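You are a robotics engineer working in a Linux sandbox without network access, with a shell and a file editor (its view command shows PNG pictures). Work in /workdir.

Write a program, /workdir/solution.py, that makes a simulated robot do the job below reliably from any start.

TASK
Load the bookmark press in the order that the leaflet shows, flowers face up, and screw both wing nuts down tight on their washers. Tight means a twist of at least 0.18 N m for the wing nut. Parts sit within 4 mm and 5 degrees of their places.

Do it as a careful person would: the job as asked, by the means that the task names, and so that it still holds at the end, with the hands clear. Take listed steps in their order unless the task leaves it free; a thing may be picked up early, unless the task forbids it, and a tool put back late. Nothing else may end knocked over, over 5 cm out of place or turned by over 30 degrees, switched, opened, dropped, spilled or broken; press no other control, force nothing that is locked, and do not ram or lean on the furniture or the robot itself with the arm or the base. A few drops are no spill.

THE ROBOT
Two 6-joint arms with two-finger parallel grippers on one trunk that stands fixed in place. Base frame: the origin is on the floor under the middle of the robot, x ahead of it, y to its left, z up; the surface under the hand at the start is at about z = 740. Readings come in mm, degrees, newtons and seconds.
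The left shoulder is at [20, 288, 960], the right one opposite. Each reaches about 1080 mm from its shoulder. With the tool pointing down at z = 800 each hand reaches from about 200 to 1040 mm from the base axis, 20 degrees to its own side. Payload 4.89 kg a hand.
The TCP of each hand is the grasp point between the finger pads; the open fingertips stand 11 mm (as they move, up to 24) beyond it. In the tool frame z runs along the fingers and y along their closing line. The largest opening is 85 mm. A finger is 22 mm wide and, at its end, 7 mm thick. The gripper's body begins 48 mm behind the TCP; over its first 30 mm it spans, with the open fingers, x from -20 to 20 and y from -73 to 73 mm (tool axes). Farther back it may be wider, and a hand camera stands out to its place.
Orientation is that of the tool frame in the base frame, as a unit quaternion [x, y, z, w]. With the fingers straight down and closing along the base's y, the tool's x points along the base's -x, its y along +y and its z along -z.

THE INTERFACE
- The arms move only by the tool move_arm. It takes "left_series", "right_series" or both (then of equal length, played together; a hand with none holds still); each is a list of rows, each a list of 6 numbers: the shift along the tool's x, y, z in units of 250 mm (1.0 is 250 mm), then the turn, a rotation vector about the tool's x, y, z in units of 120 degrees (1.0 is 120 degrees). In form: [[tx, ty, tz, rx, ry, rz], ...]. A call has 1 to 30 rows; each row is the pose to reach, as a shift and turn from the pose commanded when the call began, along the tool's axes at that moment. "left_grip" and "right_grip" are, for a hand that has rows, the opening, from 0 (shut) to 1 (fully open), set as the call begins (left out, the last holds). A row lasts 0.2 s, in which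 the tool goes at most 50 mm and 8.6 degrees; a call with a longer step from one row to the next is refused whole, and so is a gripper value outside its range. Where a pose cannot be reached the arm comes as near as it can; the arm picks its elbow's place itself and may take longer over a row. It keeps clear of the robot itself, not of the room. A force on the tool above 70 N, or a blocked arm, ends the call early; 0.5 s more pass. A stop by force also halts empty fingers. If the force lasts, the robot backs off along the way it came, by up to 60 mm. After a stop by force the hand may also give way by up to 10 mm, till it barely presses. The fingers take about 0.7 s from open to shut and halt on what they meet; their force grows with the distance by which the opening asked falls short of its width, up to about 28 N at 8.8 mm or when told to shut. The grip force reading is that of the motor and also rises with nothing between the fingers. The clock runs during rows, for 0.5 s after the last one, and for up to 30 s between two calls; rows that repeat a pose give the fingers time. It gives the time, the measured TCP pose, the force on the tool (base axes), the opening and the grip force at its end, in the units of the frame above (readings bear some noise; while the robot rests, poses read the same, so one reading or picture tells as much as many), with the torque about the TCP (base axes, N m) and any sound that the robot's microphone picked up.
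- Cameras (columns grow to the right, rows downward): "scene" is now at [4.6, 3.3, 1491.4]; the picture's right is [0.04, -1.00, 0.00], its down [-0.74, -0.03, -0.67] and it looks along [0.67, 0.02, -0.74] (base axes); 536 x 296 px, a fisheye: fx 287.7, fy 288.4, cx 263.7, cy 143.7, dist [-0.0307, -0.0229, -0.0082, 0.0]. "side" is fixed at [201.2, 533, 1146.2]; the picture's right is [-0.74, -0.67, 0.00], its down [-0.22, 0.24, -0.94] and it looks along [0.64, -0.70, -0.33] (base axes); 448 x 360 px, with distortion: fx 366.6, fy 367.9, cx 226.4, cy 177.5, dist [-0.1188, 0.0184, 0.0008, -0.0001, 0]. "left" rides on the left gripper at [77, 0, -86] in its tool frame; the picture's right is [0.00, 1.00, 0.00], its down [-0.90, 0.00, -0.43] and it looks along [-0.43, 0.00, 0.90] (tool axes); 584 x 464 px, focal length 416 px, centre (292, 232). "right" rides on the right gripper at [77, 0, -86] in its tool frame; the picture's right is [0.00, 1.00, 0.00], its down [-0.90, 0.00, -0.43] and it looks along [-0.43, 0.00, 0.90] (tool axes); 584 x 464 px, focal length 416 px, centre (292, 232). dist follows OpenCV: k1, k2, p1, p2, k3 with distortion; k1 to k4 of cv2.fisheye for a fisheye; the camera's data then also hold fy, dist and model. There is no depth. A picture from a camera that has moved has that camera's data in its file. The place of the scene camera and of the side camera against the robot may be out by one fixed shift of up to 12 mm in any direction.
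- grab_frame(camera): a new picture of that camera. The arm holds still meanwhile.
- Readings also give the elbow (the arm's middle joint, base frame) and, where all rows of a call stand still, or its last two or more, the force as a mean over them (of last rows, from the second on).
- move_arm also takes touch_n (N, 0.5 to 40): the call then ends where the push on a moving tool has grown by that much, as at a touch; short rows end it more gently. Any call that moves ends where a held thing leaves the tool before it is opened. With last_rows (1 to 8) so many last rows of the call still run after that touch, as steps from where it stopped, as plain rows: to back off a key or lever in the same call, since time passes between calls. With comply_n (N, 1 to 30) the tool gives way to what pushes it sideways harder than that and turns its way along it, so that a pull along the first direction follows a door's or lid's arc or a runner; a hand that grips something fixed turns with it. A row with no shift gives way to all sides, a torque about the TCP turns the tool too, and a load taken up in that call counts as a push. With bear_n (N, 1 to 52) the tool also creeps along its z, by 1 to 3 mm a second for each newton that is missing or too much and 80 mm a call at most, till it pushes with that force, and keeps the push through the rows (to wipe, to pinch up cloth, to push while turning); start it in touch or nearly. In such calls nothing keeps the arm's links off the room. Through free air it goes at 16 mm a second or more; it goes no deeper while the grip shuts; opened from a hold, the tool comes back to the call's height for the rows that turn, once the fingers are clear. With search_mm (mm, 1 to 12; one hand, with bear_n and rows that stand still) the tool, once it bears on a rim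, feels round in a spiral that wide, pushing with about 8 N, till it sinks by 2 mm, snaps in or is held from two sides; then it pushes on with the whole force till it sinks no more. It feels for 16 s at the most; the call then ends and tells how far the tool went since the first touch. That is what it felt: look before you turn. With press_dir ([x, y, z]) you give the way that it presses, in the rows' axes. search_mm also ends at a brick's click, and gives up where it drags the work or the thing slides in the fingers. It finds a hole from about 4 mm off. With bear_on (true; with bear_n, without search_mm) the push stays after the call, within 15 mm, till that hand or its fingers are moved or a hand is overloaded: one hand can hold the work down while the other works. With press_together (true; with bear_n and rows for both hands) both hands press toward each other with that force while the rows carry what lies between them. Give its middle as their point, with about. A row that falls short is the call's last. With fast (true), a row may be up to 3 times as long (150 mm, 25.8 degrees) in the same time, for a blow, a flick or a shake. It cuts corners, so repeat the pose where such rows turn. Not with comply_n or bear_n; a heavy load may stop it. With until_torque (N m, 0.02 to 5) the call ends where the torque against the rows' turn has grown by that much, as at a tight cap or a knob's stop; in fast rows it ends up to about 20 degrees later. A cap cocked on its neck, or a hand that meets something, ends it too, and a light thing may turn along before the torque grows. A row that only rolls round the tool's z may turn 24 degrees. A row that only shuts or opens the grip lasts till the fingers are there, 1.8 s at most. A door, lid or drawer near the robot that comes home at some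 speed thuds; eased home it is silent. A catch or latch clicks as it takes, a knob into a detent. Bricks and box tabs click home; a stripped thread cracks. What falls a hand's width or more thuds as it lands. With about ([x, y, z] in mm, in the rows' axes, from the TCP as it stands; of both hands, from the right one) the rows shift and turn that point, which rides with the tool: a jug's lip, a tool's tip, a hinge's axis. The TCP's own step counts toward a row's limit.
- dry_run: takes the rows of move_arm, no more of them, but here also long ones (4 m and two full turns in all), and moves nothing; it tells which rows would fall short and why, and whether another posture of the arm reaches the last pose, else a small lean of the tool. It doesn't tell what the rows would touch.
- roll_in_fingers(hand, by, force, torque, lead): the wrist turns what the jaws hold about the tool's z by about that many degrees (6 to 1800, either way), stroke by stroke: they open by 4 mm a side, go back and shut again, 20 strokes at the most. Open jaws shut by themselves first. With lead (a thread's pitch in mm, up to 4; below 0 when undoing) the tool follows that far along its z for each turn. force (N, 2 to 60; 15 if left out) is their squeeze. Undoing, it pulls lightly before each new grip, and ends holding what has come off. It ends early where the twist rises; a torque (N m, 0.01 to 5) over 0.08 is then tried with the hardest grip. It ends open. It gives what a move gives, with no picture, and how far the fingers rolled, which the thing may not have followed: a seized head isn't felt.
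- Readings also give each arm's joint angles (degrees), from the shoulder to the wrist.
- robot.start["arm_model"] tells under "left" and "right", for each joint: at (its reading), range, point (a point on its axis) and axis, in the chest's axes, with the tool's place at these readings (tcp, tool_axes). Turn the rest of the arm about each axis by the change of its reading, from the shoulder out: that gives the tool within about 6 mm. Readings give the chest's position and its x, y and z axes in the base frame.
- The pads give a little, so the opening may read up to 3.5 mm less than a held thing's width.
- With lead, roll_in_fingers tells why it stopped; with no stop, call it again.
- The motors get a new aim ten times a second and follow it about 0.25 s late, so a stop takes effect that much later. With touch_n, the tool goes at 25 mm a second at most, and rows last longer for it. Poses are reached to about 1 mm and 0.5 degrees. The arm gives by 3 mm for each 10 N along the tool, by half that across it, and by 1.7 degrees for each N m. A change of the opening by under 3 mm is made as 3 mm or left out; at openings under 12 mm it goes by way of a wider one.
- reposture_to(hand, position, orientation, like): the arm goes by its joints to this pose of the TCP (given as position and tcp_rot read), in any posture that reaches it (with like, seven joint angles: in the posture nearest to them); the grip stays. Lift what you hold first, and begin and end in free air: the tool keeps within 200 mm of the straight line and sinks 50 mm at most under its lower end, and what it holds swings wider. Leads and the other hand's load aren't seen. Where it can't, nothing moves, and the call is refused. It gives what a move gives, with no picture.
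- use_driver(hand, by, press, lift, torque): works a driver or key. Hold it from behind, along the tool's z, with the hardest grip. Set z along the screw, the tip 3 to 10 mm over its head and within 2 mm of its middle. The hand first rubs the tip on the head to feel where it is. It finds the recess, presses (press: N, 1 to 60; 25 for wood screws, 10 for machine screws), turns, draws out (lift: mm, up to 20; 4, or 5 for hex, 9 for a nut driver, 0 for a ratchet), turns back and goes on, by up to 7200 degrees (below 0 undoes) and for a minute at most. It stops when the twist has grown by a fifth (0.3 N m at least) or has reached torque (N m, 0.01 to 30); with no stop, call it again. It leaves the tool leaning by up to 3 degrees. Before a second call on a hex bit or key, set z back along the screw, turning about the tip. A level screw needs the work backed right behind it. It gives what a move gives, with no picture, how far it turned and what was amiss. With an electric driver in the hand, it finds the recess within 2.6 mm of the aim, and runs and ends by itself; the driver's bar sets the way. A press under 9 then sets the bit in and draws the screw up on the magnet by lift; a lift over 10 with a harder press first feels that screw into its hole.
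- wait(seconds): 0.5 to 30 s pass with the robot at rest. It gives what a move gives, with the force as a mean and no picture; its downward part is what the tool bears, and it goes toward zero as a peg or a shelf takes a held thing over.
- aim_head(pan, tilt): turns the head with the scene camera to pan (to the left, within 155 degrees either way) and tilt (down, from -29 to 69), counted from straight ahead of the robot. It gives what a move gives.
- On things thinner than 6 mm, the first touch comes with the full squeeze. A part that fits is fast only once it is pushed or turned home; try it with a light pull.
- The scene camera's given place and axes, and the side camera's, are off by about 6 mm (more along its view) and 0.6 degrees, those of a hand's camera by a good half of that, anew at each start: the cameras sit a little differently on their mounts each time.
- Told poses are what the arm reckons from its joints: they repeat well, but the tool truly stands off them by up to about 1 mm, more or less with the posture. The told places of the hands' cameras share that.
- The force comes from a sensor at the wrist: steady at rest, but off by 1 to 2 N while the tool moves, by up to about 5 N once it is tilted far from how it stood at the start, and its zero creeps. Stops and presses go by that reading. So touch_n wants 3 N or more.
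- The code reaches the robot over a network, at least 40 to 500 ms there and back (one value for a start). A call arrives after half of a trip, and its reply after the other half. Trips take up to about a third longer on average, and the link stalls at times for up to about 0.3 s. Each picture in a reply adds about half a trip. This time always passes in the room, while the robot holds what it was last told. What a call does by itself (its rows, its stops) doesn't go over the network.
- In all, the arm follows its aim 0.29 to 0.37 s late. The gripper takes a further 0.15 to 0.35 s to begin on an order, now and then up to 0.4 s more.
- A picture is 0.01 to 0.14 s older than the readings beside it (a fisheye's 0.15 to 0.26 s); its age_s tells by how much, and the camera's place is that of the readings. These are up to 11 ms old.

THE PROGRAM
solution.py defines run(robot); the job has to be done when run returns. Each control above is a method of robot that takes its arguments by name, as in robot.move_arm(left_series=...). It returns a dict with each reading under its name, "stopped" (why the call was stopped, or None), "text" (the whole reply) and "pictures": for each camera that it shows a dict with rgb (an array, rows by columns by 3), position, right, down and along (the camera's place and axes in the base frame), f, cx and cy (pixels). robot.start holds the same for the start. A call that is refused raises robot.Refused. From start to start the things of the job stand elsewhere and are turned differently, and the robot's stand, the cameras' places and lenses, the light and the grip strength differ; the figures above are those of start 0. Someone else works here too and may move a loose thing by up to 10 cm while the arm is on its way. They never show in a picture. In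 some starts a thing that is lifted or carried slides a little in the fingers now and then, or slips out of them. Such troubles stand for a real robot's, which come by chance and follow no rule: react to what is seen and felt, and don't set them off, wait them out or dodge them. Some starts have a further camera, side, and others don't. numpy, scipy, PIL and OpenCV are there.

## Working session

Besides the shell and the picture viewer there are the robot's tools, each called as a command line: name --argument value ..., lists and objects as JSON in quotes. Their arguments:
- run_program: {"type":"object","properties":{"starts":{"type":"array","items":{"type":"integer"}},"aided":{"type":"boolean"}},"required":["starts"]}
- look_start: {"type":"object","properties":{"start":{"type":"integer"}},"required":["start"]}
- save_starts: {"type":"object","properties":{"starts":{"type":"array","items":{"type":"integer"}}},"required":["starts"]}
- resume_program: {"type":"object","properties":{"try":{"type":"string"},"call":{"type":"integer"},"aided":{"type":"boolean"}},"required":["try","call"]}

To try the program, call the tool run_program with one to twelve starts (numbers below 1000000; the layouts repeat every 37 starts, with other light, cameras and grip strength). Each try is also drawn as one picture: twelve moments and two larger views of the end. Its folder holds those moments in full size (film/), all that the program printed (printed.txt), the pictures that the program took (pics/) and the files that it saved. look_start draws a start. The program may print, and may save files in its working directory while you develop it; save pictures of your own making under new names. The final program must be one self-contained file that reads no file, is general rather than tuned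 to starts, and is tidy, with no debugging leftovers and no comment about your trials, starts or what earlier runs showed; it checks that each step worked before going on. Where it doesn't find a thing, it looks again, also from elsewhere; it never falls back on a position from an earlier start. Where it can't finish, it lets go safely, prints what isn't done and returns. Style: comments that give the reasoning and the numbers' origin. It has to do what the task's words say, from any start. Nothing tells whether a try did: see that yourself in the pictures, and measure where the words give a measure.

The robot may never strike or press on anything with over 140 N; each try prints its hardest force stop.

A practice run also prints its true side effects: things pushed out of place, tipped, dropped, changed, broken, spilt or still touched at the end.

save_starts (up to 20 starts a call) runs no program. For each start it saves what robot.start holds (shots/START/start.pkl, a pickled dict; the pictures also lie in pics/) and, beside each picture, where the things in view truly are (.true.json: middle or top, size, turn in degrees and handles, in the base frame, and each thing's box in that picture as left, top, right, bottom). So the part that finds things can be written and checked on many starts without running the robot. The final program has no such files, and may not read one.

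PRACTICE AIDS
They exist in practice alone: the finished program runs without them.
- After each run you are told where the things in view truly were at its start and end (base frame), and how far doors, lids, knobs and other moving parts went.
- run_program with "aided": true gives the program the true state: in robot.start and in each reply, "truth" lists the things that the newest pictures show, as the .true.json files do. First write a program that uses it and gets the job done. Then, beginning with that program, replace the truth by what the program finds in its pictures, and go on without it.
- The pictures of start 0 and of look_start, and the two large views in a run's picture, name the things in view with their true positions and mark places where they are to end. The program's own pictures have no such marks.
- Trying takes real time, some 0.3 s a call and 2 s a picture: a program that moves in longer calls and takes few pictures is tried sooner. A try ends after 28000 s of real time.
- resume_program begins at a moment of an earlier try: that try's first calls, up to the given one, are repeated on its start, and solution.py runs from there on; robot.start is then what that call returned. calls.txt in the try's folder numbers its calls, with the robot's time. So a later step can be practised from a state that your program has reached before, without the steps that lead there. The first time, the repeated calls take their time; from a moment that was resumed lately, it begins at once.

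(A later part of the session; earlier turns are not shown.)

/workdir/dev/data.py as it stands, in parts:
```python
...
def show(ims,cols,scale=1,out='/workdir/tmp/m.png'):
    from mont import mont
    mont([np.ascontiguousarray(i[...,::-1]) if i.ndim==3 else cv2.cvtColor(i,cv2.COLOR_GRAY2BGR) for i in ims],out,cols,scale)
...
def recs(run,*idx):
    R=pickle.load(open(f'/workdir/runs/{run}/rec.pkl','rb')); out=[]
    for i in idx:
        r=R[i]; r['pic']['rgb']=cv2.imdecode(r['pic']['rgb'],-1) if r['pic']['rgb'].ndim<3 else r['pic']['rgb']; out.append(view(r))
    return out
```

```bash
cd /workdir; for s in 144 147; do echo == $s; ls runs/033_start$s runs/033_start$s/film; grep -n "left the tool" runs/033_start$s/log.txt | head; done; cat dev/data.py dev/rec.py
```

```text
== 144
runs/033_start144:
calls.txt
film
film.png
log.txt
pics
printed.txt
rec.pkl
solution.py
states.pkl

runs/033_start144/film:
00_0s.png
01_45s.png
02_73s.png
03_136s.png
04_194s.png
05_242s.png
06_338s.png
07_419s.png
08_584s.png
09_799s.png
10_891s.png
11_1043s.png
592:   t=454.7 p=[792.  -98.3 846.   90.2   0.   -0.2] F=[-0.5, -0.9, -0.5] T=[0.13, -0.09, 0.03] gap=42.8 NOTE ['stopped in row 8 (right hand): the held thing left the tool; the commanded pose is now the measured one']
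939:   t=754.8 p=[795.2 -98.  816.2 -89.9  -0.8  -0.2] F=[1.6, -0.1, 0.3] T=[0.03, 0.23, 0.01] gap=30.8 NOTE ['stopped in row 4 (left hand): the held thing left the tool; the commanded pose is now the measured one']
== 147
runs/033_start147:
calls.txt
film
film.png
log.txt
pics
printed.txt
rec.pkl
solution.py
states.pkl

runs/033_start147/film:
00_0s.png
01_57s.png
02_115s.png
03_181s.png
04_290s.png
05_448s.png
06_625s.png
07_859s.png
08_1065s.png
09_1311s.png
10_1532s.png
11_1853s.png
571:   t=440.0 p=[677.2 -60.2 848.8 -77.1   0.1   0.1] F=[0.0, -0.6, -0.7] T=[0.07, 0.0, 0.0] gap=0.0 NOTE ['stopped in row 13 (right hand): the held thing left the tool; the commanded pose is now the measured one']
import sys,pickle,glob,json,types,numpy as np,cv2
np.set_printoptions(precision=2,suppress=True,linewidth=200)
S=types.ModuleType('S')
def load(parts=None):
    for f in sorted(glob.glob('/workdir/src/*.py')):
        exec(compile(open(f).read(),f,'exec'),S.__dict__)
load()
KIND={'press base':'base','cover card':'card','top board':'board','thick washer':'washer','wing nut':'nut','white blotter':'white','pink blotter':'pink','blue blotter':'blue','green blotter':'green'}
class FH:
    def __init__(s,side,tcp,gap,table=740.,mount=None,colour=None):
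        s.side=side; s.position=np.array(tcp,float); s.gap=gap; s.table=table; s.mount_error=np.zeros(6) if mount is None else mount; s.table_colour=colour
        s.root=np.array([60,420 if side=='left' else -420,960.])
def view(r):
    v=S.View(FH(r['side'],r['tcp'],r['gap'],r['table'],r['mount'],r.get('colour')),r['pic']); v.name=r['name']; v.truth=r.get('truth'); v.rec=r; return v
def rec(run): return [view(r) for r in pickle.load(open(glob.glob(f'/workdir/runs/{run}/rec.pkl')[0],'rb'))]
def alltruth(vs):
    T={(t['name'],tuple(t['centre'])):t for v in vs for t in (v.truth or []) if 'yaw' in t}
    return [(KIND[t['name']],np.array(t['centre']),t['yaw']) for t in T.values() if t['name'] in KIND]
def startviews(s):
    from truth import things
    st=pickle.load(open(f'/workdir/shots/{s}/start.pkl','rb')); out=[]
    for side in('left','right'):
        v=S.View(FH(side,st[side+'_position'],85),st['pictures'][side]); v.name='start'; v.truth=things(s); out.append(v)
    return out
RUNS=['007_start3','007_start4','008_start1','008_start5','008_start8','008_start16','008_start21','008_start34']
def show(ims,cols,scale=1,out='/workdir/tmp/m.png'):
    from mont import mont
    mont([np.ascontiguousarray(i[...,::-1]) if i.ndim==3 else cv2.cvtColor(i,cv2.COLOR_GRAY2BGR) for i in ims],out,cols,scale)
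def rec(run):
    out=[];col={}
    for r in pickle.load(open(f'/workdir/runs/{run}/rec.pkl','rb')):
        if r.get('colour') is None: r['colour']=col.get(r['side'])
        v=view(r); col[r['side']]=v.hand.table_colour; out.append(v)
    return out
def crec(run):
    M=pickle.load(open('/workdir/dev/mounts.pkl','rb')); return [view(dict(v.rec,mount=M[run,v.hand.side])) for v in rec(run)]
def ortho(v,c,yaw,z,hx,hy,p=0.2):
    g=S.grid((-hx,-hy),(hx+.01,hy+.01),p)@np.array([S.unit(yaw),S.unit(yaw+90)])+c[:2]
    return S.read_at(v.rgb,v.project(S.at_height(g,z)),cv2.INTER_CUBIC)
PAL=np.array([[90,90,90],[40,40,40],[80,30,0],[255,255,255],[255,130,200],[60,120,255],[60,220,60],[170,100,40],[240,200,120],[140,50,20],[255,220,0],[0,255,255],[0,0,0]],np.uint8)
def rec(run):
    out=[];col={}
    for r in pickle.load(open(f'/workdir/runs/{run}/rec.pkl','rb')):
        if r['pic']['rgb'].ndim<3: r['pic']['rgb']=cv2.imdecode(r['pic']['rgb'],-1)
        if r.get('colour') is None: r['colour']=col.get(r['side'])
        v=view(r); col[r['side']]=v.hand.table_colour; out.append(v)
    return out
def recs(run,*idx):
    R=pickle.load(open(f'/workdir/runs/{run}/rec.pkl','rb')); out=[]
    for i in idx:
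        r=R[i]; r['pic']['rgb']=cv2.imdecode(r['pic']['rgb'],-1) if r['pic']['rgb'].ndim<3 else r['pic']['rgb']; out.append(view(r))
    return out


# ---- development only: record every view, log every call ----
import pickle as _pk, inspect, traceback, sys as _sys
REC=[]; JOB=[]; LOG=open('log.txt','w')
np.set_printoptions(precision=2,suppress=True,linewidth=250,legacy='1.25')
def debug(*what): print('   >>',*what,file=LOG); LOG.flush()
def _look(self):
    g=self.robot.grab_frame(camera=self.side); v=View(self,g['pictures'][self.side])
    names=[f.function for f in inspect.stack()[1:5] if f.function!='look_from']
    REC.append(dict(name=names[0],by=names[1],n=self.robot.n,side=self.side,tcp=self.position.copy(),gap=self.gap,table=self.table,mount=self.mount_error.copy(),colour=self.table_colour,pic=g['pictures'][self.side],truth=g.get('truth'),
       load=(self.held,self.load().place) if self.held else None, press=(JOB[0].press.place.copy(),list(JOB[0].press.layers),{k:list(v) for k,v in JOB[0].press.fittings.items()})))
    debug('view',len(REC)-1)
    return v
Hand.look=_look
def state(job):
    return _pk.dumps(dict(hands=[{k:v for k,v in h.__dict__.items() if k in('table','mount_error','table_colour','held','hold','parked','aim','calibrated')} for h in job.hands],
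        loose=[(t.kind,t.place,t.quality) for t in job.bench.loose],rests=[(t.kind,t.place) for t in job.bench.rests],free=np.packbits(job.bench.free),press=(job.press.place,job.press.layers,job.press.fittings),
        job={k:v for k,v in job.__dict__.items() if k in('order','surveyed','origin')}))
STATES={}
_ji=Job.__init__; _ns=Job.next_step
def _init(self,robot):
    _ji(self,robot); JOB[:]=[self]
    if 'STATE' in globals():
        st=_pk.loads(STATE)
        for h,d in zip(self.hands,st['hands']):
            h.__dict__.update(d)
            if np.abs(h.aim-h.pose).max()>2: h.aim=h.pose.copy()
        b=self.bench; b.loose=[Thing(*t) for t in st['loose']]; b.rests=[Thing(*t) for t in st['rests']]; b.free=np.unpackbits(st['free'])[:b.free.size].reshape(b.free.shape)>0
        self.press.place,self.press.layers,self.press.fittings=st['press']; self.__dict__.update(st['job'])
def _next(self):
    step=_ns(self); r=self.hands[0].robot; STATES[r.n]=state(self); debug('STEP',r.n,step and step[0]); return step
Job.__init__=_init; Job.next_step=_next
class Logged:
    def __init__(s,robot): s.r=robot; s.start=robot.start; s.Refused=robot.Refused; s.n=0
    def __getattr__(s,name):
        def call(**k):
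            s.n+=1
            a={key:(f'{len(v)} rows to {np.round(np.array(v[-1])*[250,250,250,120,120,120],1).tolist()}' if key.endswith('series') else round(v,2) if isinstance(v,float) else v) for key,v in k.items()}
            where=[f.function for f in inspect.stack()[1:8] if f.function not in('attempt','look_from','_call','move','go','_look','run','_run','<module>','<lambda>','_run_code')]
            LOG.write(f'#{s.n} {"<".join(where[:3])} {name} {a}\n')
            try: r=getattr(s.r,name)(**k)
            except s.Refused as e: debug('REFUSED',e); raise
            if name!='grab_frame':
                side='left' if 'left_series' in k else 'right'
                notes=[l for l in r['text'].split('\n') if not l.startswith(('left_','right_','time_s','chest','head')) and 'joints allow' not in l]
                LOG.write(f"   t={r['time_s']} p={pose_of(r[side+'_position'],Rotation.from_quat(r[side+'_tcp_rot']).as_matrix()).round(1)} F={r[side+'_ft_force']} T={r[side+'_torque']} gap={r[side+'_finger_gap']} {'NOTE '+str(notes) if notes else ''}\n")
            LOG.flush(); return r
        return call
_run=run
def run(robot):
    try: _run(Logged(robot))
    except Exception: traceback.print_exc(file=_sys.stdout)
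    for r in REC: r['pic']=dict(r['pic'],rgb=cv2.imencode('.png',np.ascontiguousarray(r['pic']['rgb']))[1])
    _pk.dump(REC,open('rec.pkl','wb')); _pk.dump(STATES,open('states.pkl','wb'))
    print('end',JOB[0].press.layers[-1],JOB[0].press.fittings)
```

View /workdir/runs/033_start144/film.png

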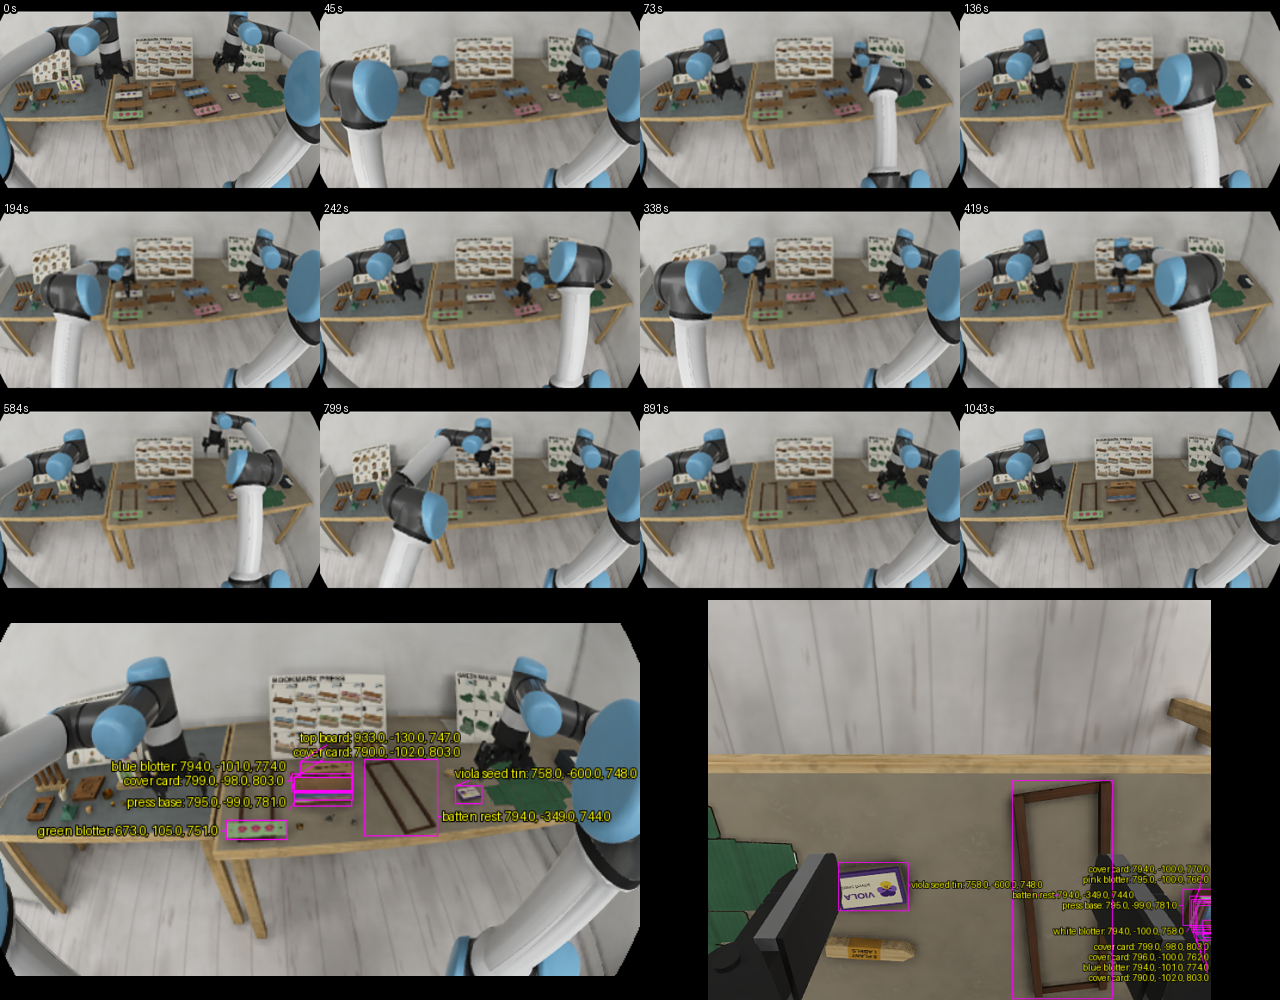

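View /workdir/runs/033_start147/film.png

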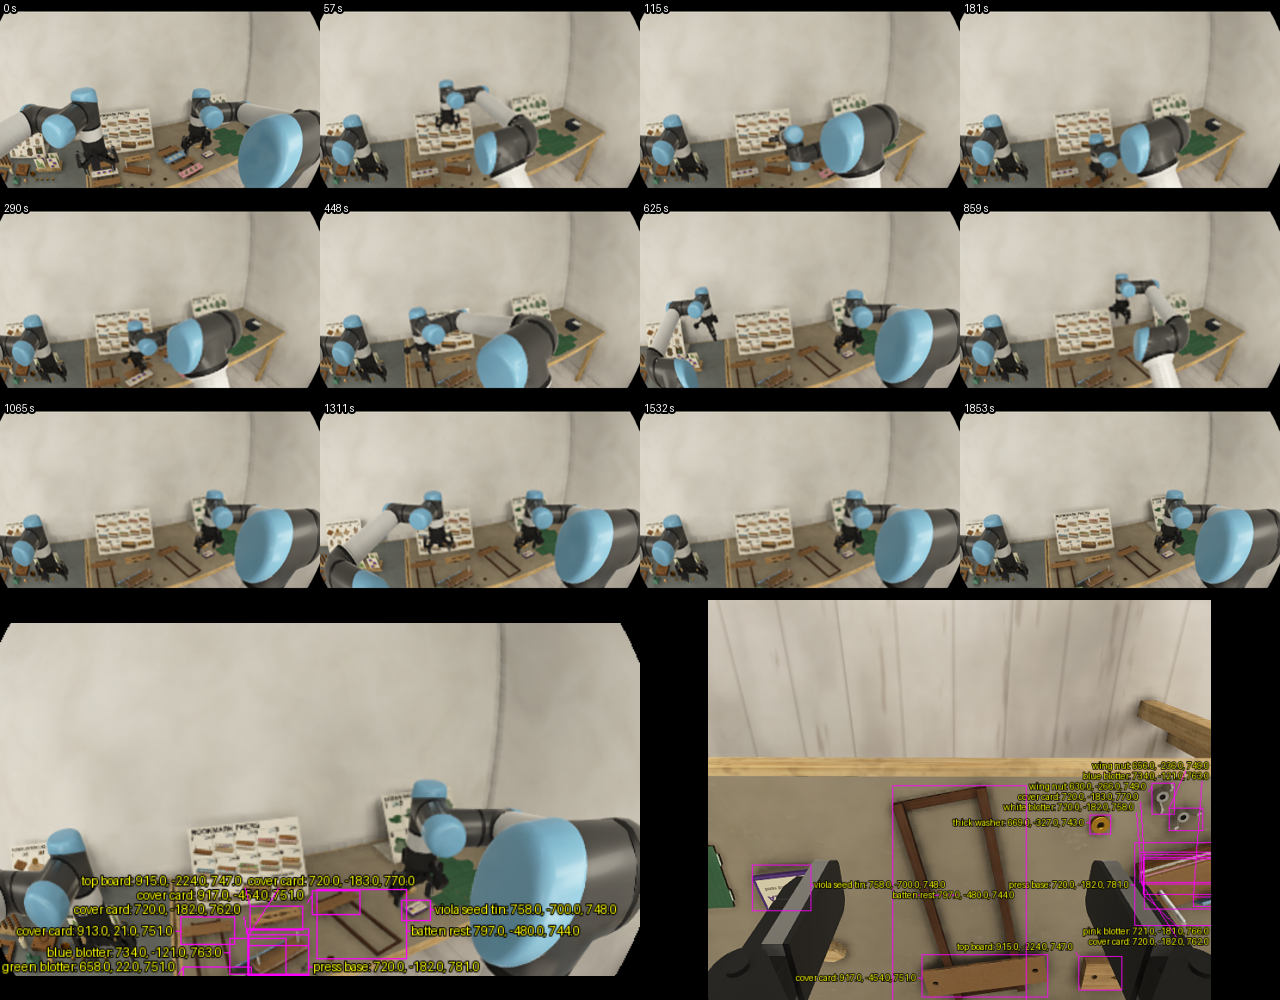

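```bash
cd /workdir; sed -n 570,612p runs/033_start144/log.txt | cut -c1-210; echo ...; sed -n 918,955p runs/033_start144/log.txt | cut -c1-210; grep -n "fallen\|fell short" runs/033_start144/log.txt | cut -c1-200
```

```text
   t=438.4 p=[ 916.3 -344.   877.6   98.4    0.3   -0.1] F=[-0.7, 0.1, -0.5] T=[-0.02, -0.1, 0.02] gap=85.2 
#234 look_at<load_layer grab_frame {'camera': 'right'}
   >> view 53
#235 travel<pick<load_layer move_arm {'right_series': '8 rows to [-16.0, 0.2, 85.3, -0.1, -0.0, -0.0]', 'right_grip': 0.78}
   t=441.1 p=[ 914.3 -328.3  792.5   98.4    0.    -0.2] F=[-0.8, -0.3, 0.2] T=[0.03, -0.12, 0.02] gap=66.4 
#236 pick<load_layer grab_frame {'camera': 'right'}
   >> view 54
   >> refit card 1.5 [ 0.09 -0.05  0.31  0.    0.    0.  ] [0.98 0.98 0.   1.   1.   1.  ] [1. 1. 1. 1. 1.]
#237 feel<pick<load_layer move_arm {'right_series': '9 rows to [-0.0, -0.0, 24.2, 0.0, -0.0, -0.1]', 'touch_n': 3.5}
   t=443.9 p=[ 914.4 -328.3  768.    98.4    0.    -0.2] F=[-0.1, -0.2, -1.0] T=[0.02, -0.02, 0.03] gap=66.4 
#238 settle<pick<load_layer move_arm {'right_series': '4 rows to [-0.0, -0.0, 0.1, 0.0, -0.0, -0.1]'}
   t=445.5 p=[ 914.4 -328.3  768.1   98.4    0.    -0.2] F=[-0.3, -0.4, -0.9] T=[0.05, -0.05, 0.03] gap=66.4 
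#239 grip<pick<load_layer move_arm {'right_series': '6 rows to [0.0, 0.0, 0.0, 0.0, 0.0, 0.0]', 'right_grip': 0.0}
   t=447.9 p=[ 914.4 -328.3  768.2   98.8    0.    -0.2] F=[-0.5, -0.3, -0.5] T=[0.03, -0.09, 0.04] gap=54.0 
   >> pick right card [ 914.43 -328.18  749.2     0.      0.    -81.33] miss [-0.03 -0.12  0.5   0.09  0.01 -0.16] gap 54.0
#240 reach<carry<thread_slab move_arm {'right_series': '2 rows to [0.0, 0.0, -10.2, 0.0, 0.0, 0.0]'}
   t=449.1 p=[ 914.1 -328.4  777.9   98.8    0.    -0.2] F=[0.0, 0.3, -0.8] T=[-0.05, -0.01, 0.01] gap=54.0 
#241 reach<carry<thread_slab move_arm {'right_series': '7 rows to [-56.8, 114.8, -0.1, -0.0, 0.1, 8.6]'}
   t=451.4 p=[ 791.5 -289.4  777.8   90.2   -0.1   -0.1] F=[-0.6, -0.4, -0.9] T=[0.06, -0.11, 0.02] gap=54.0 
#242 thread_slab<load_layer move_arm {'right_series': '3 rows to [0.2, 0.0, -77.4, 0.0, 0.0, 0.0]'}
   t=452.8 p=[ 791.9 -289.2  855.4   90.2   -0.1   -0.1] F=[-0.5, 0.1, -0.8] T=[-0.03, -0.08, 0.01] gap=54.0 
#243 travel<thread_slab<load_layer move_arm {'right_series': '9 rows to [-190.9, -0.4, 9.8, 0.0, 0.0, 0.1]'}
   t=454.7 p=[792.  -98.3 846.   90.2   0.   -0.2] F=[-0.5, -0.9, -0.5] T=[0.13, -0.09, 0.03] gap=42.8 NOTE ['stopped in row 8 (right hand): the held thing left the tool; the commanded pose is now the measured 
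   >> STEP 243 look over the table
#244 grip<let_go<survey move_arm {'right_series': '6 rows to [0.0, 0.0, 0.0, 0.0, 0.0, 0.0]', 'right_grip': 0.0}
   t=456.7 p=[791.9 -98.2 846.   90.2   0.   -0.2] F=[-0.7, -1.1, -0.5] T=[0.15, -0.1, 0.03] gap=4.0 
#245 grip<let_go<survey move_arm {'right_series': '6 rows to [0.0, 0.0, 0.0, 0.0, 0.0, 0.0]', 'right_grip': 0.21}
   t=458.9 p=[791.9 -98.2 846.   90.2   0.   -0.2] F=[-0.7, -0.9, -0.5] T=[0.13, -0.12, 0.03] gap=18.0 
#246 let_go<survey move_arm {'right_series': '4 rows to [0.1, 0.0, -25.0, 0.0, 0.0, 0.0]'}
   t=460.5 p=[792.1 -98.3 870.8  90.2   0.   -0.2] F=[-0.3, -0.5, -0.7] T=[0.06, -0.05, 0.02] gap=18.0 
#247 travel<retrieve<survey move_arm {'right_series': '26 rows to [-44.9, -0.0, -88.2, -0.3, -0.0, 180.2]', 'right_grip': 1.0}
   t=466.5 p=[792.1 -53.1 959.3 -89.9  -0.2  -0.1] F=[-0.8, -0.3, -0.8] T=[0.03, -0.12, 0.02] gap=84.8 
#248 retrieve<survey grab_frame {'camera': 'right'}
   >> view 55
#249 travel<retrieve<survey move_arm {'right_series': '14 rows to [-37.1, -44.3, 0.1, -0.1, -0.0, -80.0]', 'right_grip': 1.0}
   t=470.2 p=[747.7 -90.5 958.7 -10.4   0.1   0.1] F=[-0.3, 0.1, -0.8] T=[-0.03, -0.05, 0.03] gap=84.8 
#250 retrieve<survey grab_frame {'camera': 'right'}
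   >> view 56
#251 travel<retrieve<survey move_arm {'right_series': '14 rows to [-37.2, -44.1, -0.1, 0.0, 0.0, -80.1]', 'right_grip': 1.0}
   t=474.0 p=[ 776.1 -140.   958.8   69.9   -0.    -0.2] F=[-0.5, 0.2, -0.6] T=[-0.04, -0.07, 0.03] gap=84.8 
#252 retrieve<survey grab_frame {'camera': 'right'}
   >> view 57
   >> STEP 252 look over the table
...
#383 travel<thread_slab<load_layer move_arm {'left_series': '7 rows to [0.4, -0.4, 3.5, 0.3, -0.1, -0.1]'}
   t=741.2 p=[796.3 -97.3 848.8 -89.8  -0.1  -0.2] F=[1.0, 0.8, 8.6] T=[0.34, 0.23, 0.02] gap=54.0 
#384 settle<thread_slab<load_layer move_arm {'left_series': '4 rows to [-0.2, 0.1, 0.9, -0.0, -0.0, -0.0]'}
   t=742.8 p=[796.3 -97.5 848.8 -89.8  -0.1  -0.4] F=[1.2, 0.5, 8.8] T=[0.31, 0.24, 0.01] gap=54.0 
#385 settle<thread_slab<load_layer move_arm {'left_series': '4 rows to [-0.7, 0.2, 3.3, -0.1, 0.0, -0.1]'}
   t=744.3 p=[796.4 -97.8 848.7 -89.8  -0.1  -0.6] F=[0.5, 1.7, 14.1] T=[0.29, 0.33, 0.02] gap=54.0 
#386 settle<thread_slab<load_layer move_arm {'left_series': '4 rows to [-1.3, 0.4, 8.2, -0.2, 0.3, -0.2]'}
   t=745.9 p=[796.7 -98.7 847.9 -89.7   0.   -0.3] F=[-2.7, 5.8, 28.0] T=[0.16, 0.42, -0.19] gap=54.0 
#387 settle<thread_slab<load_layer move_arm {'left_series': '4 rows to [-0.1, -0.0, 9.3, -0.1, 0.1, 0.1]'}
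   t=747.5 p=[797.  -99.8 843.5 -89.7   0.2  -0.6] F=[-2.1, 2.9, 35.9] T=[0.04, 0.36, -0.07] gap=54.0 
#388 settle<thread_slab<load_layer move_arm {'left_series': '4 rows to [2.0, -0.7, 3.6, 0.3, 0.4, 0.1]'}
   t=749.1 p=[797.5 -99.8 840.9 -89.8   0.   -0.5] F=[-0.5, -0.9, 36.9] T=[-0.05, 0.4, -0.04] gap=54.0 
#389 thread_slab<load_layer grab_frame {'camera': 'left'}
   >> view 109
   >> refit card 1.5 [ 3.96  2.7  -7.89  0.   11.21  3.35] [0.59 0.73 0.   0.   0.   0.95] [1.   0.   0.89]
   >> refit card 7 [-0.32  0.58  7.07  0.    0.16  0.13] [0.55 0.55 0.   0.   0.   0.85] [1.   1.   0.71]
#390 travel<thread_slab<load_layer move_arm {'left_series': '7 rows to [-0.5, 0.2, 1.9, -0.0, -0.3, 0.1]'}
   t=751.5 p=[797.7 -99.5 838.9 -89.8   0.3  -0.5] F=[0.5, 0.8, 35.9] T=[-0.04, 0.32, -0.01] gap=54.0 
#391 settle<thread_slab<load_layer move_arm {'left_series': '4 rows to [0.2, -0.2, 0.2, 0.1, -0.0, 0.0]'}
   t=753.1 p=[797.8 -99.6 838.7 -89.8   0.3  -0.5] F=[1.1, 0.3, 35.8] T=[-0.02, 0.35, -0.01] gap=54.0 
#392 settle<thread_slab<load_layer move_arm {'left_series': '4 rows to [0.8, -0.9, 0.4, 0.3, -0.1, 0.1]'}
   t=754.8 p=[795.2 -98.  816.2 -89.9  -0.8  -0.2] F=[1.6, -0.1, 0.3] T=[0.03, 0.23, 0.01] gap=30.8 NOTE ['stopped in row 4 (left hand): the held thing left the tool; the commanded pose is now the measured one'
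   >> STEP 392 look over the table
#393 grip<let_go<survey move_arm {'left_series': '6 rows to [0.0, 0.0, 0.0, 0.0, 0.0, 0.0]', 'left_grip': 0.0}
   t=756.7 p=[795.4 -97.9 816.8 -89.8  -0.7  -0.2] F=[1.7, 0.1, 1.4] T=[-0.05, 0.16, 0.04] gap=13.2 
#394 grip<let_go<survey move_arm {'left_series': '6 rows to [0.0, 0.0, 0.0, 0.0, 0.0, 0.0]', 'left_grip': 0.32}
   t=759.1 p=[795.4 -98.  815.9 -89.8  -0.7  -0.2] F=[1.3, -0.1, 0.6] T=[0.04, 0.18, 0.0] gap=26.8 
#395 let_go<survey move_arm {'left_series': '6 rows to [-0.2, -0.7, -54.8, 0.0, 0.0, 0.0]'}
   t=761.1 p=[795.3 -97.9 871.  -89.8  -0.7  -0.2] F=[1.5, -0.3, 0.3] T=[0.07, 0.2, -0.02] gap=26.8 
#396 travel<retrieve<survey move_arm {'left_series': '6 rows to [44.9, -1.4, -88.1, -0.8, 0.2, 0.1]', 'left_grip': 1.0}
   t=763.1 p=[794.8 -53.  959.2 -89.8  -0.1   0.2] F=[1.8, -0.5, 0.3] T=[0.11, 0.26, -0.01] gap=85.2 
#397 retrieve<survey grab_frame {'camera': 'left'}
   >> view 110
#398 travel<retrieve<survey move_arm {'left_series': '14 rows to [-37.0, -44.2, 0.1, 0.0, -0.1, -80.0]', 'left_grip': 1.0}
   t=766.9 p=[750.4 -89.8 958.7  -9.8  -0.3   0.1] F=[1.5, -0.1, 1.0] T=[0.03, 0.22, 0.02] gap=85.2 
#399 retrieve<survey grab_frame {'camera': 'left'}
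   >> view 111
#400 travel<retrieve<survey move_arm {'left_series': '14 rows to [-24.6, -38.4, -0.4, 4.0, -1.9, -79.9]', 'left_grip': 1.0}
```

```bash
cd /workdir; sed -n 555,592p runs/033_start147/log.txt | cut -c1-210; grep -n "fallen\|out of reach" runs/033_start147/log.txt | cut -c1-300
```

```text
   >> pick right blue [ 833.72 -472.07  749.1     0.      0.    -77.02] miss [ 0.18 -0.23  0.3  -0.16  0.18 -0.14] gap 54.0
#235 reach<carry<thread_slab move_arm {'right_series': '2 rows to [-0.0, 0.0, -10.1, 0.0, 0.0, 0.0]'}
   t=428.8 p=[ 833.7 -472.2  777.8  -77.2    0.2   -0.1] F=[0.1, -0.6, -1.7] T=[0.09, 0.02, 0.0] gap=54.0 
#236 reach<carry<thread_slab move_arm {'right_series': '6 rows to [118.5, -16.3, -0.3, 0.0, 0.0, -0.0]'}
   t=430.7 p=[ 791.3 -360.   777.7  -77.2    0.2   -0.1] F=[0.2, -0.8, -1.0] T=[0.12, 0.02, 0.0] gap=54.0 
#237 reach<carry<thread_slab move_arm {'right_series': '2 rows to [-0.1, 0.0, -21.5, 0.0, 0.0, -0.0]'}
   t=431.8 p=[ 791.3 -360.2  799.5  -77.2    0.2   -0.1] F=[-0.1, -0.6, -1.1] T=[0.09, 0.0, 0.0] gap=54.0 
#238 reach<carry<thread_slab move_arm {'right_series': '2 rows to [7.9, -1.1, 0.0, 0.0, 0.0, -0.0]'}
   t=432.9 p=[ 788.9 -352.9  799.2  -77.2    0.2   -0.1] F=[0.4, -0.8, -0.7] T=[0.11, 0.06, 0.0] gap=54.0 
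#239 reach<carry<thread_slab move_arm {'right_series': '2 rows to [-0.0, -0.0, -21.6, 0.0, 0.0, -0.0]'}
   t=434.1 p=[ 789.1 -353.1  821.4  -77.2   -0.1    0.1] F=[0.1, -0.1, -1.0] T=[0.02, 0.02, -0.01] gap=54.0 
#240 reach<carry<thread_slab move_arm {'right_series': '2 rows to [8.0, -1.2, 0.1, -0.0, -0.0, -0.0]'}
   t=435.2 p=[ 785.3 -345.1  821.3  -77.2   -0.3    0.1] F=[0.3, -0.5, -0.5] T=[0.08, 0.04, -0.01] gap=54.0 
#241 reach<carry<thread_slab move_arm {'right_series': '3 rows to [-0.1, 0.1, -27.7, -0.1, -0.0, -0.0]'}
   t=436.5 p=[ 785.6 -345.3  848.9  -77.2   -0.3    0.1] F=[0.1, -0.3, -1.0] T=[0.06, 0.02, -0.02] gap=54.0 
#242 reach<carry<thread_slab move_arm {'right_series': '16 rows to [363.3, -50.3, -0.1, -0.1, -0.0, -0.0]'}
   t=440.0 p=[677.2 -60.2 848.8 -77.1   0.1   0.1] F=[0.0, -0.6, -0.7] T=[0.07, 0.0, 0.0] gap=0.0 NOTE ['stopped in row 13 (right hand): the held thing left the tool; the commanded pose is now the measured one'
   >> STEP 242 look over the table
#243 grip<let_go<survey move_arm {'right_series': '6 rows to [0.0, 0.0, 0.0, 0.0, 0.0, 0.0]', 'right_grip': 0.0}
   t=441.9 p=[677.3 -60.2 848.7 -77.1   0.    0. ] F=[-0.3, -0.8, -1.0] T=[0.13, -0.04, 0.0] gap=0.0 
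#244 grip<let_go<survey move_arm {'right_series': '6 rows to [0.0, 0.0, 0.0, 0.0, 0.0, 0.0]', 'right_grip': 0.16}
   t=444.2 p=[677.3 -60.2 848.7 -77.1   0.    0. ] F=[-0.1, -0.6, -1.2] T=[0.09, -0.02, 0.01] gap=14.0 
#245 let_go<survey move_arm {'right_series': '4 rows to [0.0, 0.0, -22.2, 0.0, 0.0, 0.0]'}
   t=445.8 p=[677.4 -60.4 870.7 -77.1   0.    0. ] F=[0.0, -0.5, -0.9] T=[0.08, -0.01, -0.01] gap=14.0 
#246 travel<retrieve<survey move_arm {'right_series': '6 rows to [44.2, 10.1, -87.9, 0.0, -0.0, 12.9]', 'right_grip': 1.0}
   t=447.7 p=[676.9 -15.  958.7 -89.8   0.2   0. ] F=[0.2, -0.9, -0.8] T=[0.14, 0.03, -0.01] gap=85.2 
#247 retrieve<survey grab_frame {'camera': 'right'}
   >> view 48
#248 travel<retrieve<survey move_arm {'right_series': '13 rows to [-37.1, -44.2, -0.1, 0.0, 0.0, -80.0]', 'right_grip': 1.0}
   t=451.2 p=[633.3 -51.7 959.4 -10.1   0.2  -0. ] F=[0.3, -0.3, -0.7] T=[0.05, 0.04, 0.0] gap=85.2 
#249 retrieve<survey grab_frame {'camera': 'right'}
   >> view 49
#250 travel<retrieve<survey move_arm {'right_series': '14 rows to [-37.1, -44.3, 0.2, -0.0, 0.1, -80.0]', 'right_grip': 1.0}
   t=454.8 p=[ 661.8 -102.2  958.8   70.    -0.2    0.1] F=[-0.4, 0.3, -0.4] T=[-0.04, -0.05, 0.0] gap=85.2 
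#251 retrieve<survey grab_frame {'camera': 'right'}
   >> view 50
   >> fallen [ 731.36 -120.29  762.41  -50.86   -0.09  -68.82] [0.67] [ 731.71 -121.23  762.66  -54.63   -0.1   -68.88]
   >> STEP 251 look over the table
591:   >> fallen [ 731.36 -120.29  762.41  -50.86   -0.09  -68.82] [0.67] [ 731.71 -121.23  762.66  -54.63   -0.1   -68.88]
605:   >> fallen [ 731.03 -120.77  763.38  -50.85   -1.07  -69.1 ] [0.66] [ 731.59 -121.01  762.46  -54.66   -0.14  -68.88]
619:   >> fallen [ 731.09 -120.57  763.3   -50.97   -1.01  -69.09] [0.65] [ 731.7  -121.1   762.29  -54.66   -0.13  -68.89]
633:   >> fallen [ 731.28 -120.29  762.17  -50.88    0.    -68.69] [0.65] [ 731.7  -121.25  762.37  -54.67    0.    -68.85]
647:   >> fallen [ 731.82 -121.11  762.04  -50.82   -0.13  -68.84] [0.72] [ 731.98 -121.47  762.17  -54.64    0.02  -68.86]
661:   >> fallen [ 731.74 -121.41  762.35  -50.99   -0.09  -68.74] [0.7] [ 731.82 -121.42  762.27  -54.7     0.    -68.87]
672:   t=536.6 p=[ 710.8  -46.3  959.3 -164.9    0.4   -0.3] F=[-0.1, -0.9, -0.6] T=[0.13, -0.01, 0.0] gap=85.2 NOTE ['right hand out of reach, approached as far as the arm can: row 8 (row 8: joint 6 at its end (1 is at the shoulder); short by 4.0 mm and 9.0 degrees)']
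```

```bash
cd /workdir; cat > tmp/v.py <<'E'
import sys; sys.path.insert(0,'dev')
from data import *
a=recs('033_start144',55,56,57); b=recs('033_start147',48,49,50)
show([v.rgb for v in a+b],3,0.85)
E
python tmp/v.py; sed -n 1,260p src/b_vision.py
```

```text
# ---------------------------------------------------------------------------------------------
# Seeing
# ---------------------------------------------------------------------------------------------
# Colours as (log G, log R/G, log B/G) less the same of the table top. Taken so, they hold under
# any lamp and camera: the two ratios to about 0.03, the brightness to about 0.2.
COLOURS = {"table": (0, 0, 0), "shade": (-0.55, 0, 0), "rest": (-1.05, 0.33, -0.22),
           "white": (0.57, -0.07, 0.11), "pink": (0.14, 0.24, 0.22), "blue": (0.24, -0.36, 0.35),
           "green": (0.33, -0.28, -0.17), "card": (-0.21, 0.21, -0.25),
           "board": (0.14, 0.14, -0.22), "base": (-0.44, 0.28, -0.37),
           "washer": (-0.3, 0.23, -0.86), "nut": (-0.1, -0.08, 0.19), "dark": (-1.5, -0.08, 0.15)}
ALIKE = {"card": ("card", "board", "base"), "board": ("board", "card"), "base": ("base", "card"),
         "white": ("white", "nut")}    # what light and shade may turn a colour into
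METAL = ("nut", "white", "dark")       # bare steel, as it mirrors the room
COLOUR_SPREAD = np.array([0.2, 0.05, 0.06], np.float32)
WORK_AREA = np.array([[570.0, -680.0], [1130.0, 420.0]])    # the table as far as the hands reach
HUB_TOP, HUB_RADIUS, BORE_RADIUS = 9.0, 6.5, 3.2            # the wing nut's flat top
STUD_END_RADIUS = 2.1


class Thing:
    """A part where it was seen: place is [x, y, z, roll, pitch, yaw] of its underside's middle."""

    def __init__(self, kind, place, quality=1.0):
        self.kind, self.place, self.quality = kind, np.array(place, float), quality

    xy = property(lambda self: self.place[:2])
    z = property(lambda self: self.place[2])
    yaw = property(lambda self: self.place[5])
    top = property(lambda self: self.place[2] + SIZE[self.kind][2])

    def world(self, local):
        """Points that are given in the part's own frame."""
        return np.asarray(local, float) @ turn_of(self.place).T + self.place[:3]

    def corners(self):
        half = np.array([*SIZE[self.kind][:2], 0]) / 2
        return self.world(box_corners(-half, half + [0, 0, self.top - self.z]))

    def distance(self, points):
        """Level distance of points from the part's outline; below 0 inside."""
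        way = np.asarray(points)[..., :2] - self.xy
        if self.kind in ("washer", "stud"):
            return np.linalg.norm(way, axis=-1) - SIZE[self.kind][0] / 2
        beyond = np.abs(way @ np.column_stack([unit(self.yaw), unit(self.yaw + 90)]))
        beyond = beyond - np.array(SIZE[self.kind][:2]) / 2
        return np.linalg.norm(np.maximum(beyond, 0), axis=-1) + np.minimum(beyond.max(-1), 0)

    def clearance(self, points):
        """How near these points come to the part, or to the space under it."""
        return np.hypot(np.maximum(self.distance(points), 0),
                        np.maximum(points[:, 2] - self.top, 0)).min()


def turn_of(place):
    return Rotation.from_euler("xyz", place[3:], degrees=True).as_matrix()


def grid(low, high, pitch):
    """Level grid of points, indexed [x, y]."""
    return np.stack(np.meshgrid(np.arange(low[0], high[0], pitch),
                                np.arange(low[1], high[1], pitch), indexing="ij"), -1)


def at_height(xy, z):
    xy = np.asarray(xy, float)
    return np.concatenate([xy, np.full(xy.shape[:-1] + (1,), z)], -1)


def box_corners(low, high):
    return np.array(list(itertools.product(*zip(low, high))), float)


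def read_at(image, pixels, mode=cv2.INTER_LINEAR):
    """The image's values at an array of pixels of any shape; 0 outside the picture."""
    pixels = np.clip(pixels, -9, 9999).astype(np.float32)
    rows = pixels if pixels.ndim == 3 else pixels.reshape(-1, 1, 2)
    return cv2.remap(image, rows, None, mode).reshape(pixels.shape[:-1] + image.shape[2:])


def tones_of(rgb):
    logs = np.log(cv2.GaussianBlur(rgb.astype(np.float32), (0, 0), 0.8) + 4)
    return np.dstack([logs[..., 1], logs[..., 0] - logs[..., 1], logs[..., 2] - logs[..., 1]])


class View:
    """A hand camera's picture, with the camera's place corrected by the hand's calibration."""

    def __init__(self, hand, picture):
        self.hand, self.rgb = hand, np.ascontiguousarray(picture["rgb"][..., :3])
        self.focal = picture["f"]
        self.centre = np.array([picture["cx"], picture["cy"]]) - 0.5
        self.table, self.tcp = hand.table, hand.position.copy()
        # The camera's axes come with one more digit than the tool's quaternion.
        told = np.column_stack([picture["right"], picture["down"], picture["along"]])
        self.tool_axes = Rotation.from_matrix(told).as_matrix() @ CAMERA_AXES.T
        self.mount(hand.mount_error)
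        self.clear = np.ones(self.rgb.shape[:2], np.uint8)    # pixels that the fingers don't hide
        half, tip = hand.gap / 2, tip_length(hand.gap)
        pad = box_corners((-12, half - 1, tip - 40), (12, half + 8.5, tip + 1))
        link = box_corners((-16, half + 1, tip - 62), (16, half + 22, tip - 30))
        knuckle = box_corners((-20, half + 5, tip - 75), (20, half + 45, tip - 55))
        for side in (1, -1):
            self.hide(self.tcp + np.vstack([pad, link, knuckle]) * [1, side, 1] @ self.tool_axes.T)
        self._classify()

    def mount(self, error):
        nominal = self.tool_axes @ CAMERA_AXES
        self.position = self.tcp + self.tool_axes @ CAMERA_AT + nominal @ error[:3]
        self.axes = nominal @ Rotation.from_rotvec(error[3:], degrees=True).as_matrix()

    def anew(self):
        """The same view, with what has been learnt since about the camera and the table."""
        self.table = self.hand.table
        self.mount(self.hand.mount_error)
        return self

    def project(self, points):
        local = (np.asarray(points) - self.position) @ self.axes
        return local[..., :2] / np.maximum(local[..., 2:], 1.0) * self.focal + self.centre

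    def on_plane(self, pixels, z):
        """Where the rays of these pixels meet the level plane at height z."""
        flat = (np.asarray(pixels, float) - self.centre) / self.focal
        rays = np.concatenate([flat, np.ones_like(flat[..., :1])], -1) @ self.axes.T
        return self.position + rays * (z - self.position[2]) / np.minimum(rays[..., 2:], -0.05)

    def lay(self, thing, z):
        """Slide a part along its line of sight to the height at which it is known to lie."""
        thing.place[:3] = self.on_plane(self.project(thing.place[:3]), z)
        return thing

    def hide(self, points):
        """Count the pixels behind the hull of these points as unseen."""
        pixels = np.clip(self.project(points), -5000, 5000).astype(np.int32)
        cv2.fillConvexPoly(self.clear, cv2.convexHull(pixels), 0)

    def sees(self, points):
        return read_at(self.clear, self.project(points), cv2.INTER_NEAREST) > 0

    def _classify(self):
        """Take the colours against the table's, and name each pixel after the nearest."""
        tones = tones_of(self.rgb)
        spots = at_height(grid(*WORK_AREA, 4), self.table)
        samples = read_at(tones, self.project(spots))[self.sees(spots)]
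        colour = self.hand.table_colour
        if colour is None:
            # The first view is of the table's middle, where the commonest hue is its own.
            count, *edges = np.histogram2d(samples[:, 1], samples[:, 2], 100, [[-1, 1]] * 2)
            best = np.unravel_index(ndimage.gaussian_filter(count, 1).argmax(), count.shape)
            colour = np.array([0, edges[0][best[0]] + 0.01, edges[1][best[1]] + 0.01])
        for _ in range(2):
            alike = samples[np.abs(samples[:, 1:] - colour[1:]).max(1) < 0.04]
            if len(alike) > 100:
                colour = np.array([np.percentile(alike[:, 0], 60), *np.median(alike[:, 1:], 0)])
        if self.hand.table_colour is None:
            self.hand.table_colour = colour
        # The exposure changes by up to a quarter between pictures; more than that is shade.
        colour[0] = np.clip(colour[0], *(self.hand.table_colour[0] + np.array([-0.25, 0.25])))
        self.tones = tones - colour.astype(np.float32)
        scaled = self.tones / COLOUR_SPREAD
        centres = np.array(list(COLOURS.values()), np.float32) / COLOUR_SPREAD
        self.labels = ((centres ** 2).sum(1) - 2 * scaled @ centres.T).argmin(-1).astype(np.uint8)
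        # Edges are sought in hue above all, as shade has none of its own.
        linear = cv2.GaussianBlur(self.rgb.astype(np.float32), (0, 0), 0.7)
        linear /= np.exp(colour[0] + np.array([colour[1], 0, colour[2]])).astype(np.float32)
        self.contrast = np.dstack([linear.mean(2) * 0.7, (linear[..., 0] - linear[..., 1]) * 2,
                                   (linear[..., 2] - linear[..., 1]) * 2])

    def shows(self, points, *names):
        """Whether each point is in sight and has one of these colours."""
        labels = read_at(self.labels, self.project(points), cv2.INTER_NEAREST)
        return np.isin(labels, [list(COLOURS).index(name) for name in names]) & self.sees(points)

    def tone(self, points):
        return read_at(self.tones, self.project(points))

    def ground(self, z, pitch):
        """A grid at height z over the part of the work area that is in the picture."""
        rows, columns = self.clear.shape
        corners = self.on_plane(box_corners((0, 0), (columns, rows)), z)[:, :2]
        low = np.clip(corners.min(0), WORK_AREA[0], WORK_AREA[1] - 10)
        return at_height(grid(low, np.clip(corners.max(0), low + 10, WORK_AREA[1]), pitch), z)


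# An outline gives, for an eye in the part's own frame, a list of edges: (points, tangents).
def line_edge(start, end, count):
    start, end = np.array(start, float), np.array(end, float)
    return np.linspace(start, end, count), np.tile(end - start, (count, 1))


def ring_edge(middle, radius, count, angles=(0, 360)):
    angles = np.radians(np.linspace(*angles, count, endpoint=False))
    spokes = np.column_stack([np.cos(angles), np.sin(angles), np.zeros(count)])
    return np.array(middle) + radius * spokes, np.cross([0, 0, 1], spokes)


def slab_outline(kind, count=6, stack=0.0):
    """The first so many of: two long sides, two short sides, two holes. A side that faces the eye
    ends at its lower edge, or at that of the stack under it. Wood has its edges rounded off."""
    thickness, bevel = SIZE[kind][2], {"base": 0.35, "board": 0.25}.get(kind, 0.1)

    def outline(eye):
        x, y = LENGTH / 2 - bevel, WIDTH / 2 - bevel
        edges = []
        for sign in (1, -1):
            z = bevel - stack if sign * eye[1] > y else thickness - bevel
            edges.append(line_edge((4 - x, sign * y, z), (x - 4, sign * y, z), 44))
        for sign in (1, -1):
            z = bevel - stack if sign * eye[0] > x else thickness - bevel
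            edges.append(line_edge((sign * x, 4 - y, z), (sign * x, y - 4, z), 20))
        for sign in (1, -1):
            edges.append(ring_edge((sign * STUD_SPAN, 0, thickness), HOLE_RADIUS, 20))
        return edges[:count]
    return outline


def washer_outline(_eye):
    """The rim of the top face, which is rounded off by 0.3 mm; the side is too dark to tell."""
    return [ring_edge((0, 0, SIZE["washer"][2]), SIZE["washer"][0] / 2 - 0.3, 48)]


def held_washer_outline(eye):
    """Against a lit background a washer shows its whole silhouette, and its 8 mm bore."""
    radius, top, near = SIZE["washer"][0] / 2 - 0.2, SIZE["washer"][2], heading(eye)
    return [ring_edge((0, 0, top - 0.3), radius, 16, (near + 125, near + 240)),
            ring_edge((0, 0, 0.4), radius, 16, (near - 55, near + 60)),
            ring_edge((0, 0, top), 4.2, 24)]


def nut_outline(_eye):
    """The hub's top with its bore, and the flanks of the flat tops of the two wings."""
    height = SIZE["nut"][2]
    wings = [line_edge((11.5 * end, 1.4 * side, height), (16 * end, 1.4 * side, height), 5)
             for end in (1, -1) for side in (1, -1)]
    return [ring_edge((0, 0, HUB_TOP), BORE_RADIUS, 24), ring_edge((0, 0, HUB_TOP), HUB_RADIUS, 24),
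            tuple(np.vstack(part) for part in zip(*wings))]


def stud_outline(eye):
    """A stud from above: the outer and the inner edge of the chamfer at its end. On the eye's side
    the outer edge runs into the shank."""
    away = heading(eye) + 180
    return [ring_edge((0, 0, STUD_TOP - 1), SIZE["stud"][0] / 2, 28, (away - 115, away + 115)),
            ring_edge((0, 0, STUD_TOP), STUD_END_RADIUS, 20)]


def flanks_outline(lowest):
    """A stud from aside: its two flanks from this height up, and its flat end."""
    def outline(eye):
        feet = [SIZE["stud"][0] / 2 * unit(heading(eye) + side) for side in (90, -90)]
        return [*(line_edge((*foot, lowest), (*foot, STUD_TOP - 2), 16) for foot in feet),
                ring_edge((0, 0, STUD_TOP), STUD_END_RADIUS, 20)]
    return outline


def seek_edges(view, edges, place, reach):
    """Look for an outline's edges within so many pixels of where they would be at this place.
    Returns which of their points are in sight, which were found, and a function that tells by how
```

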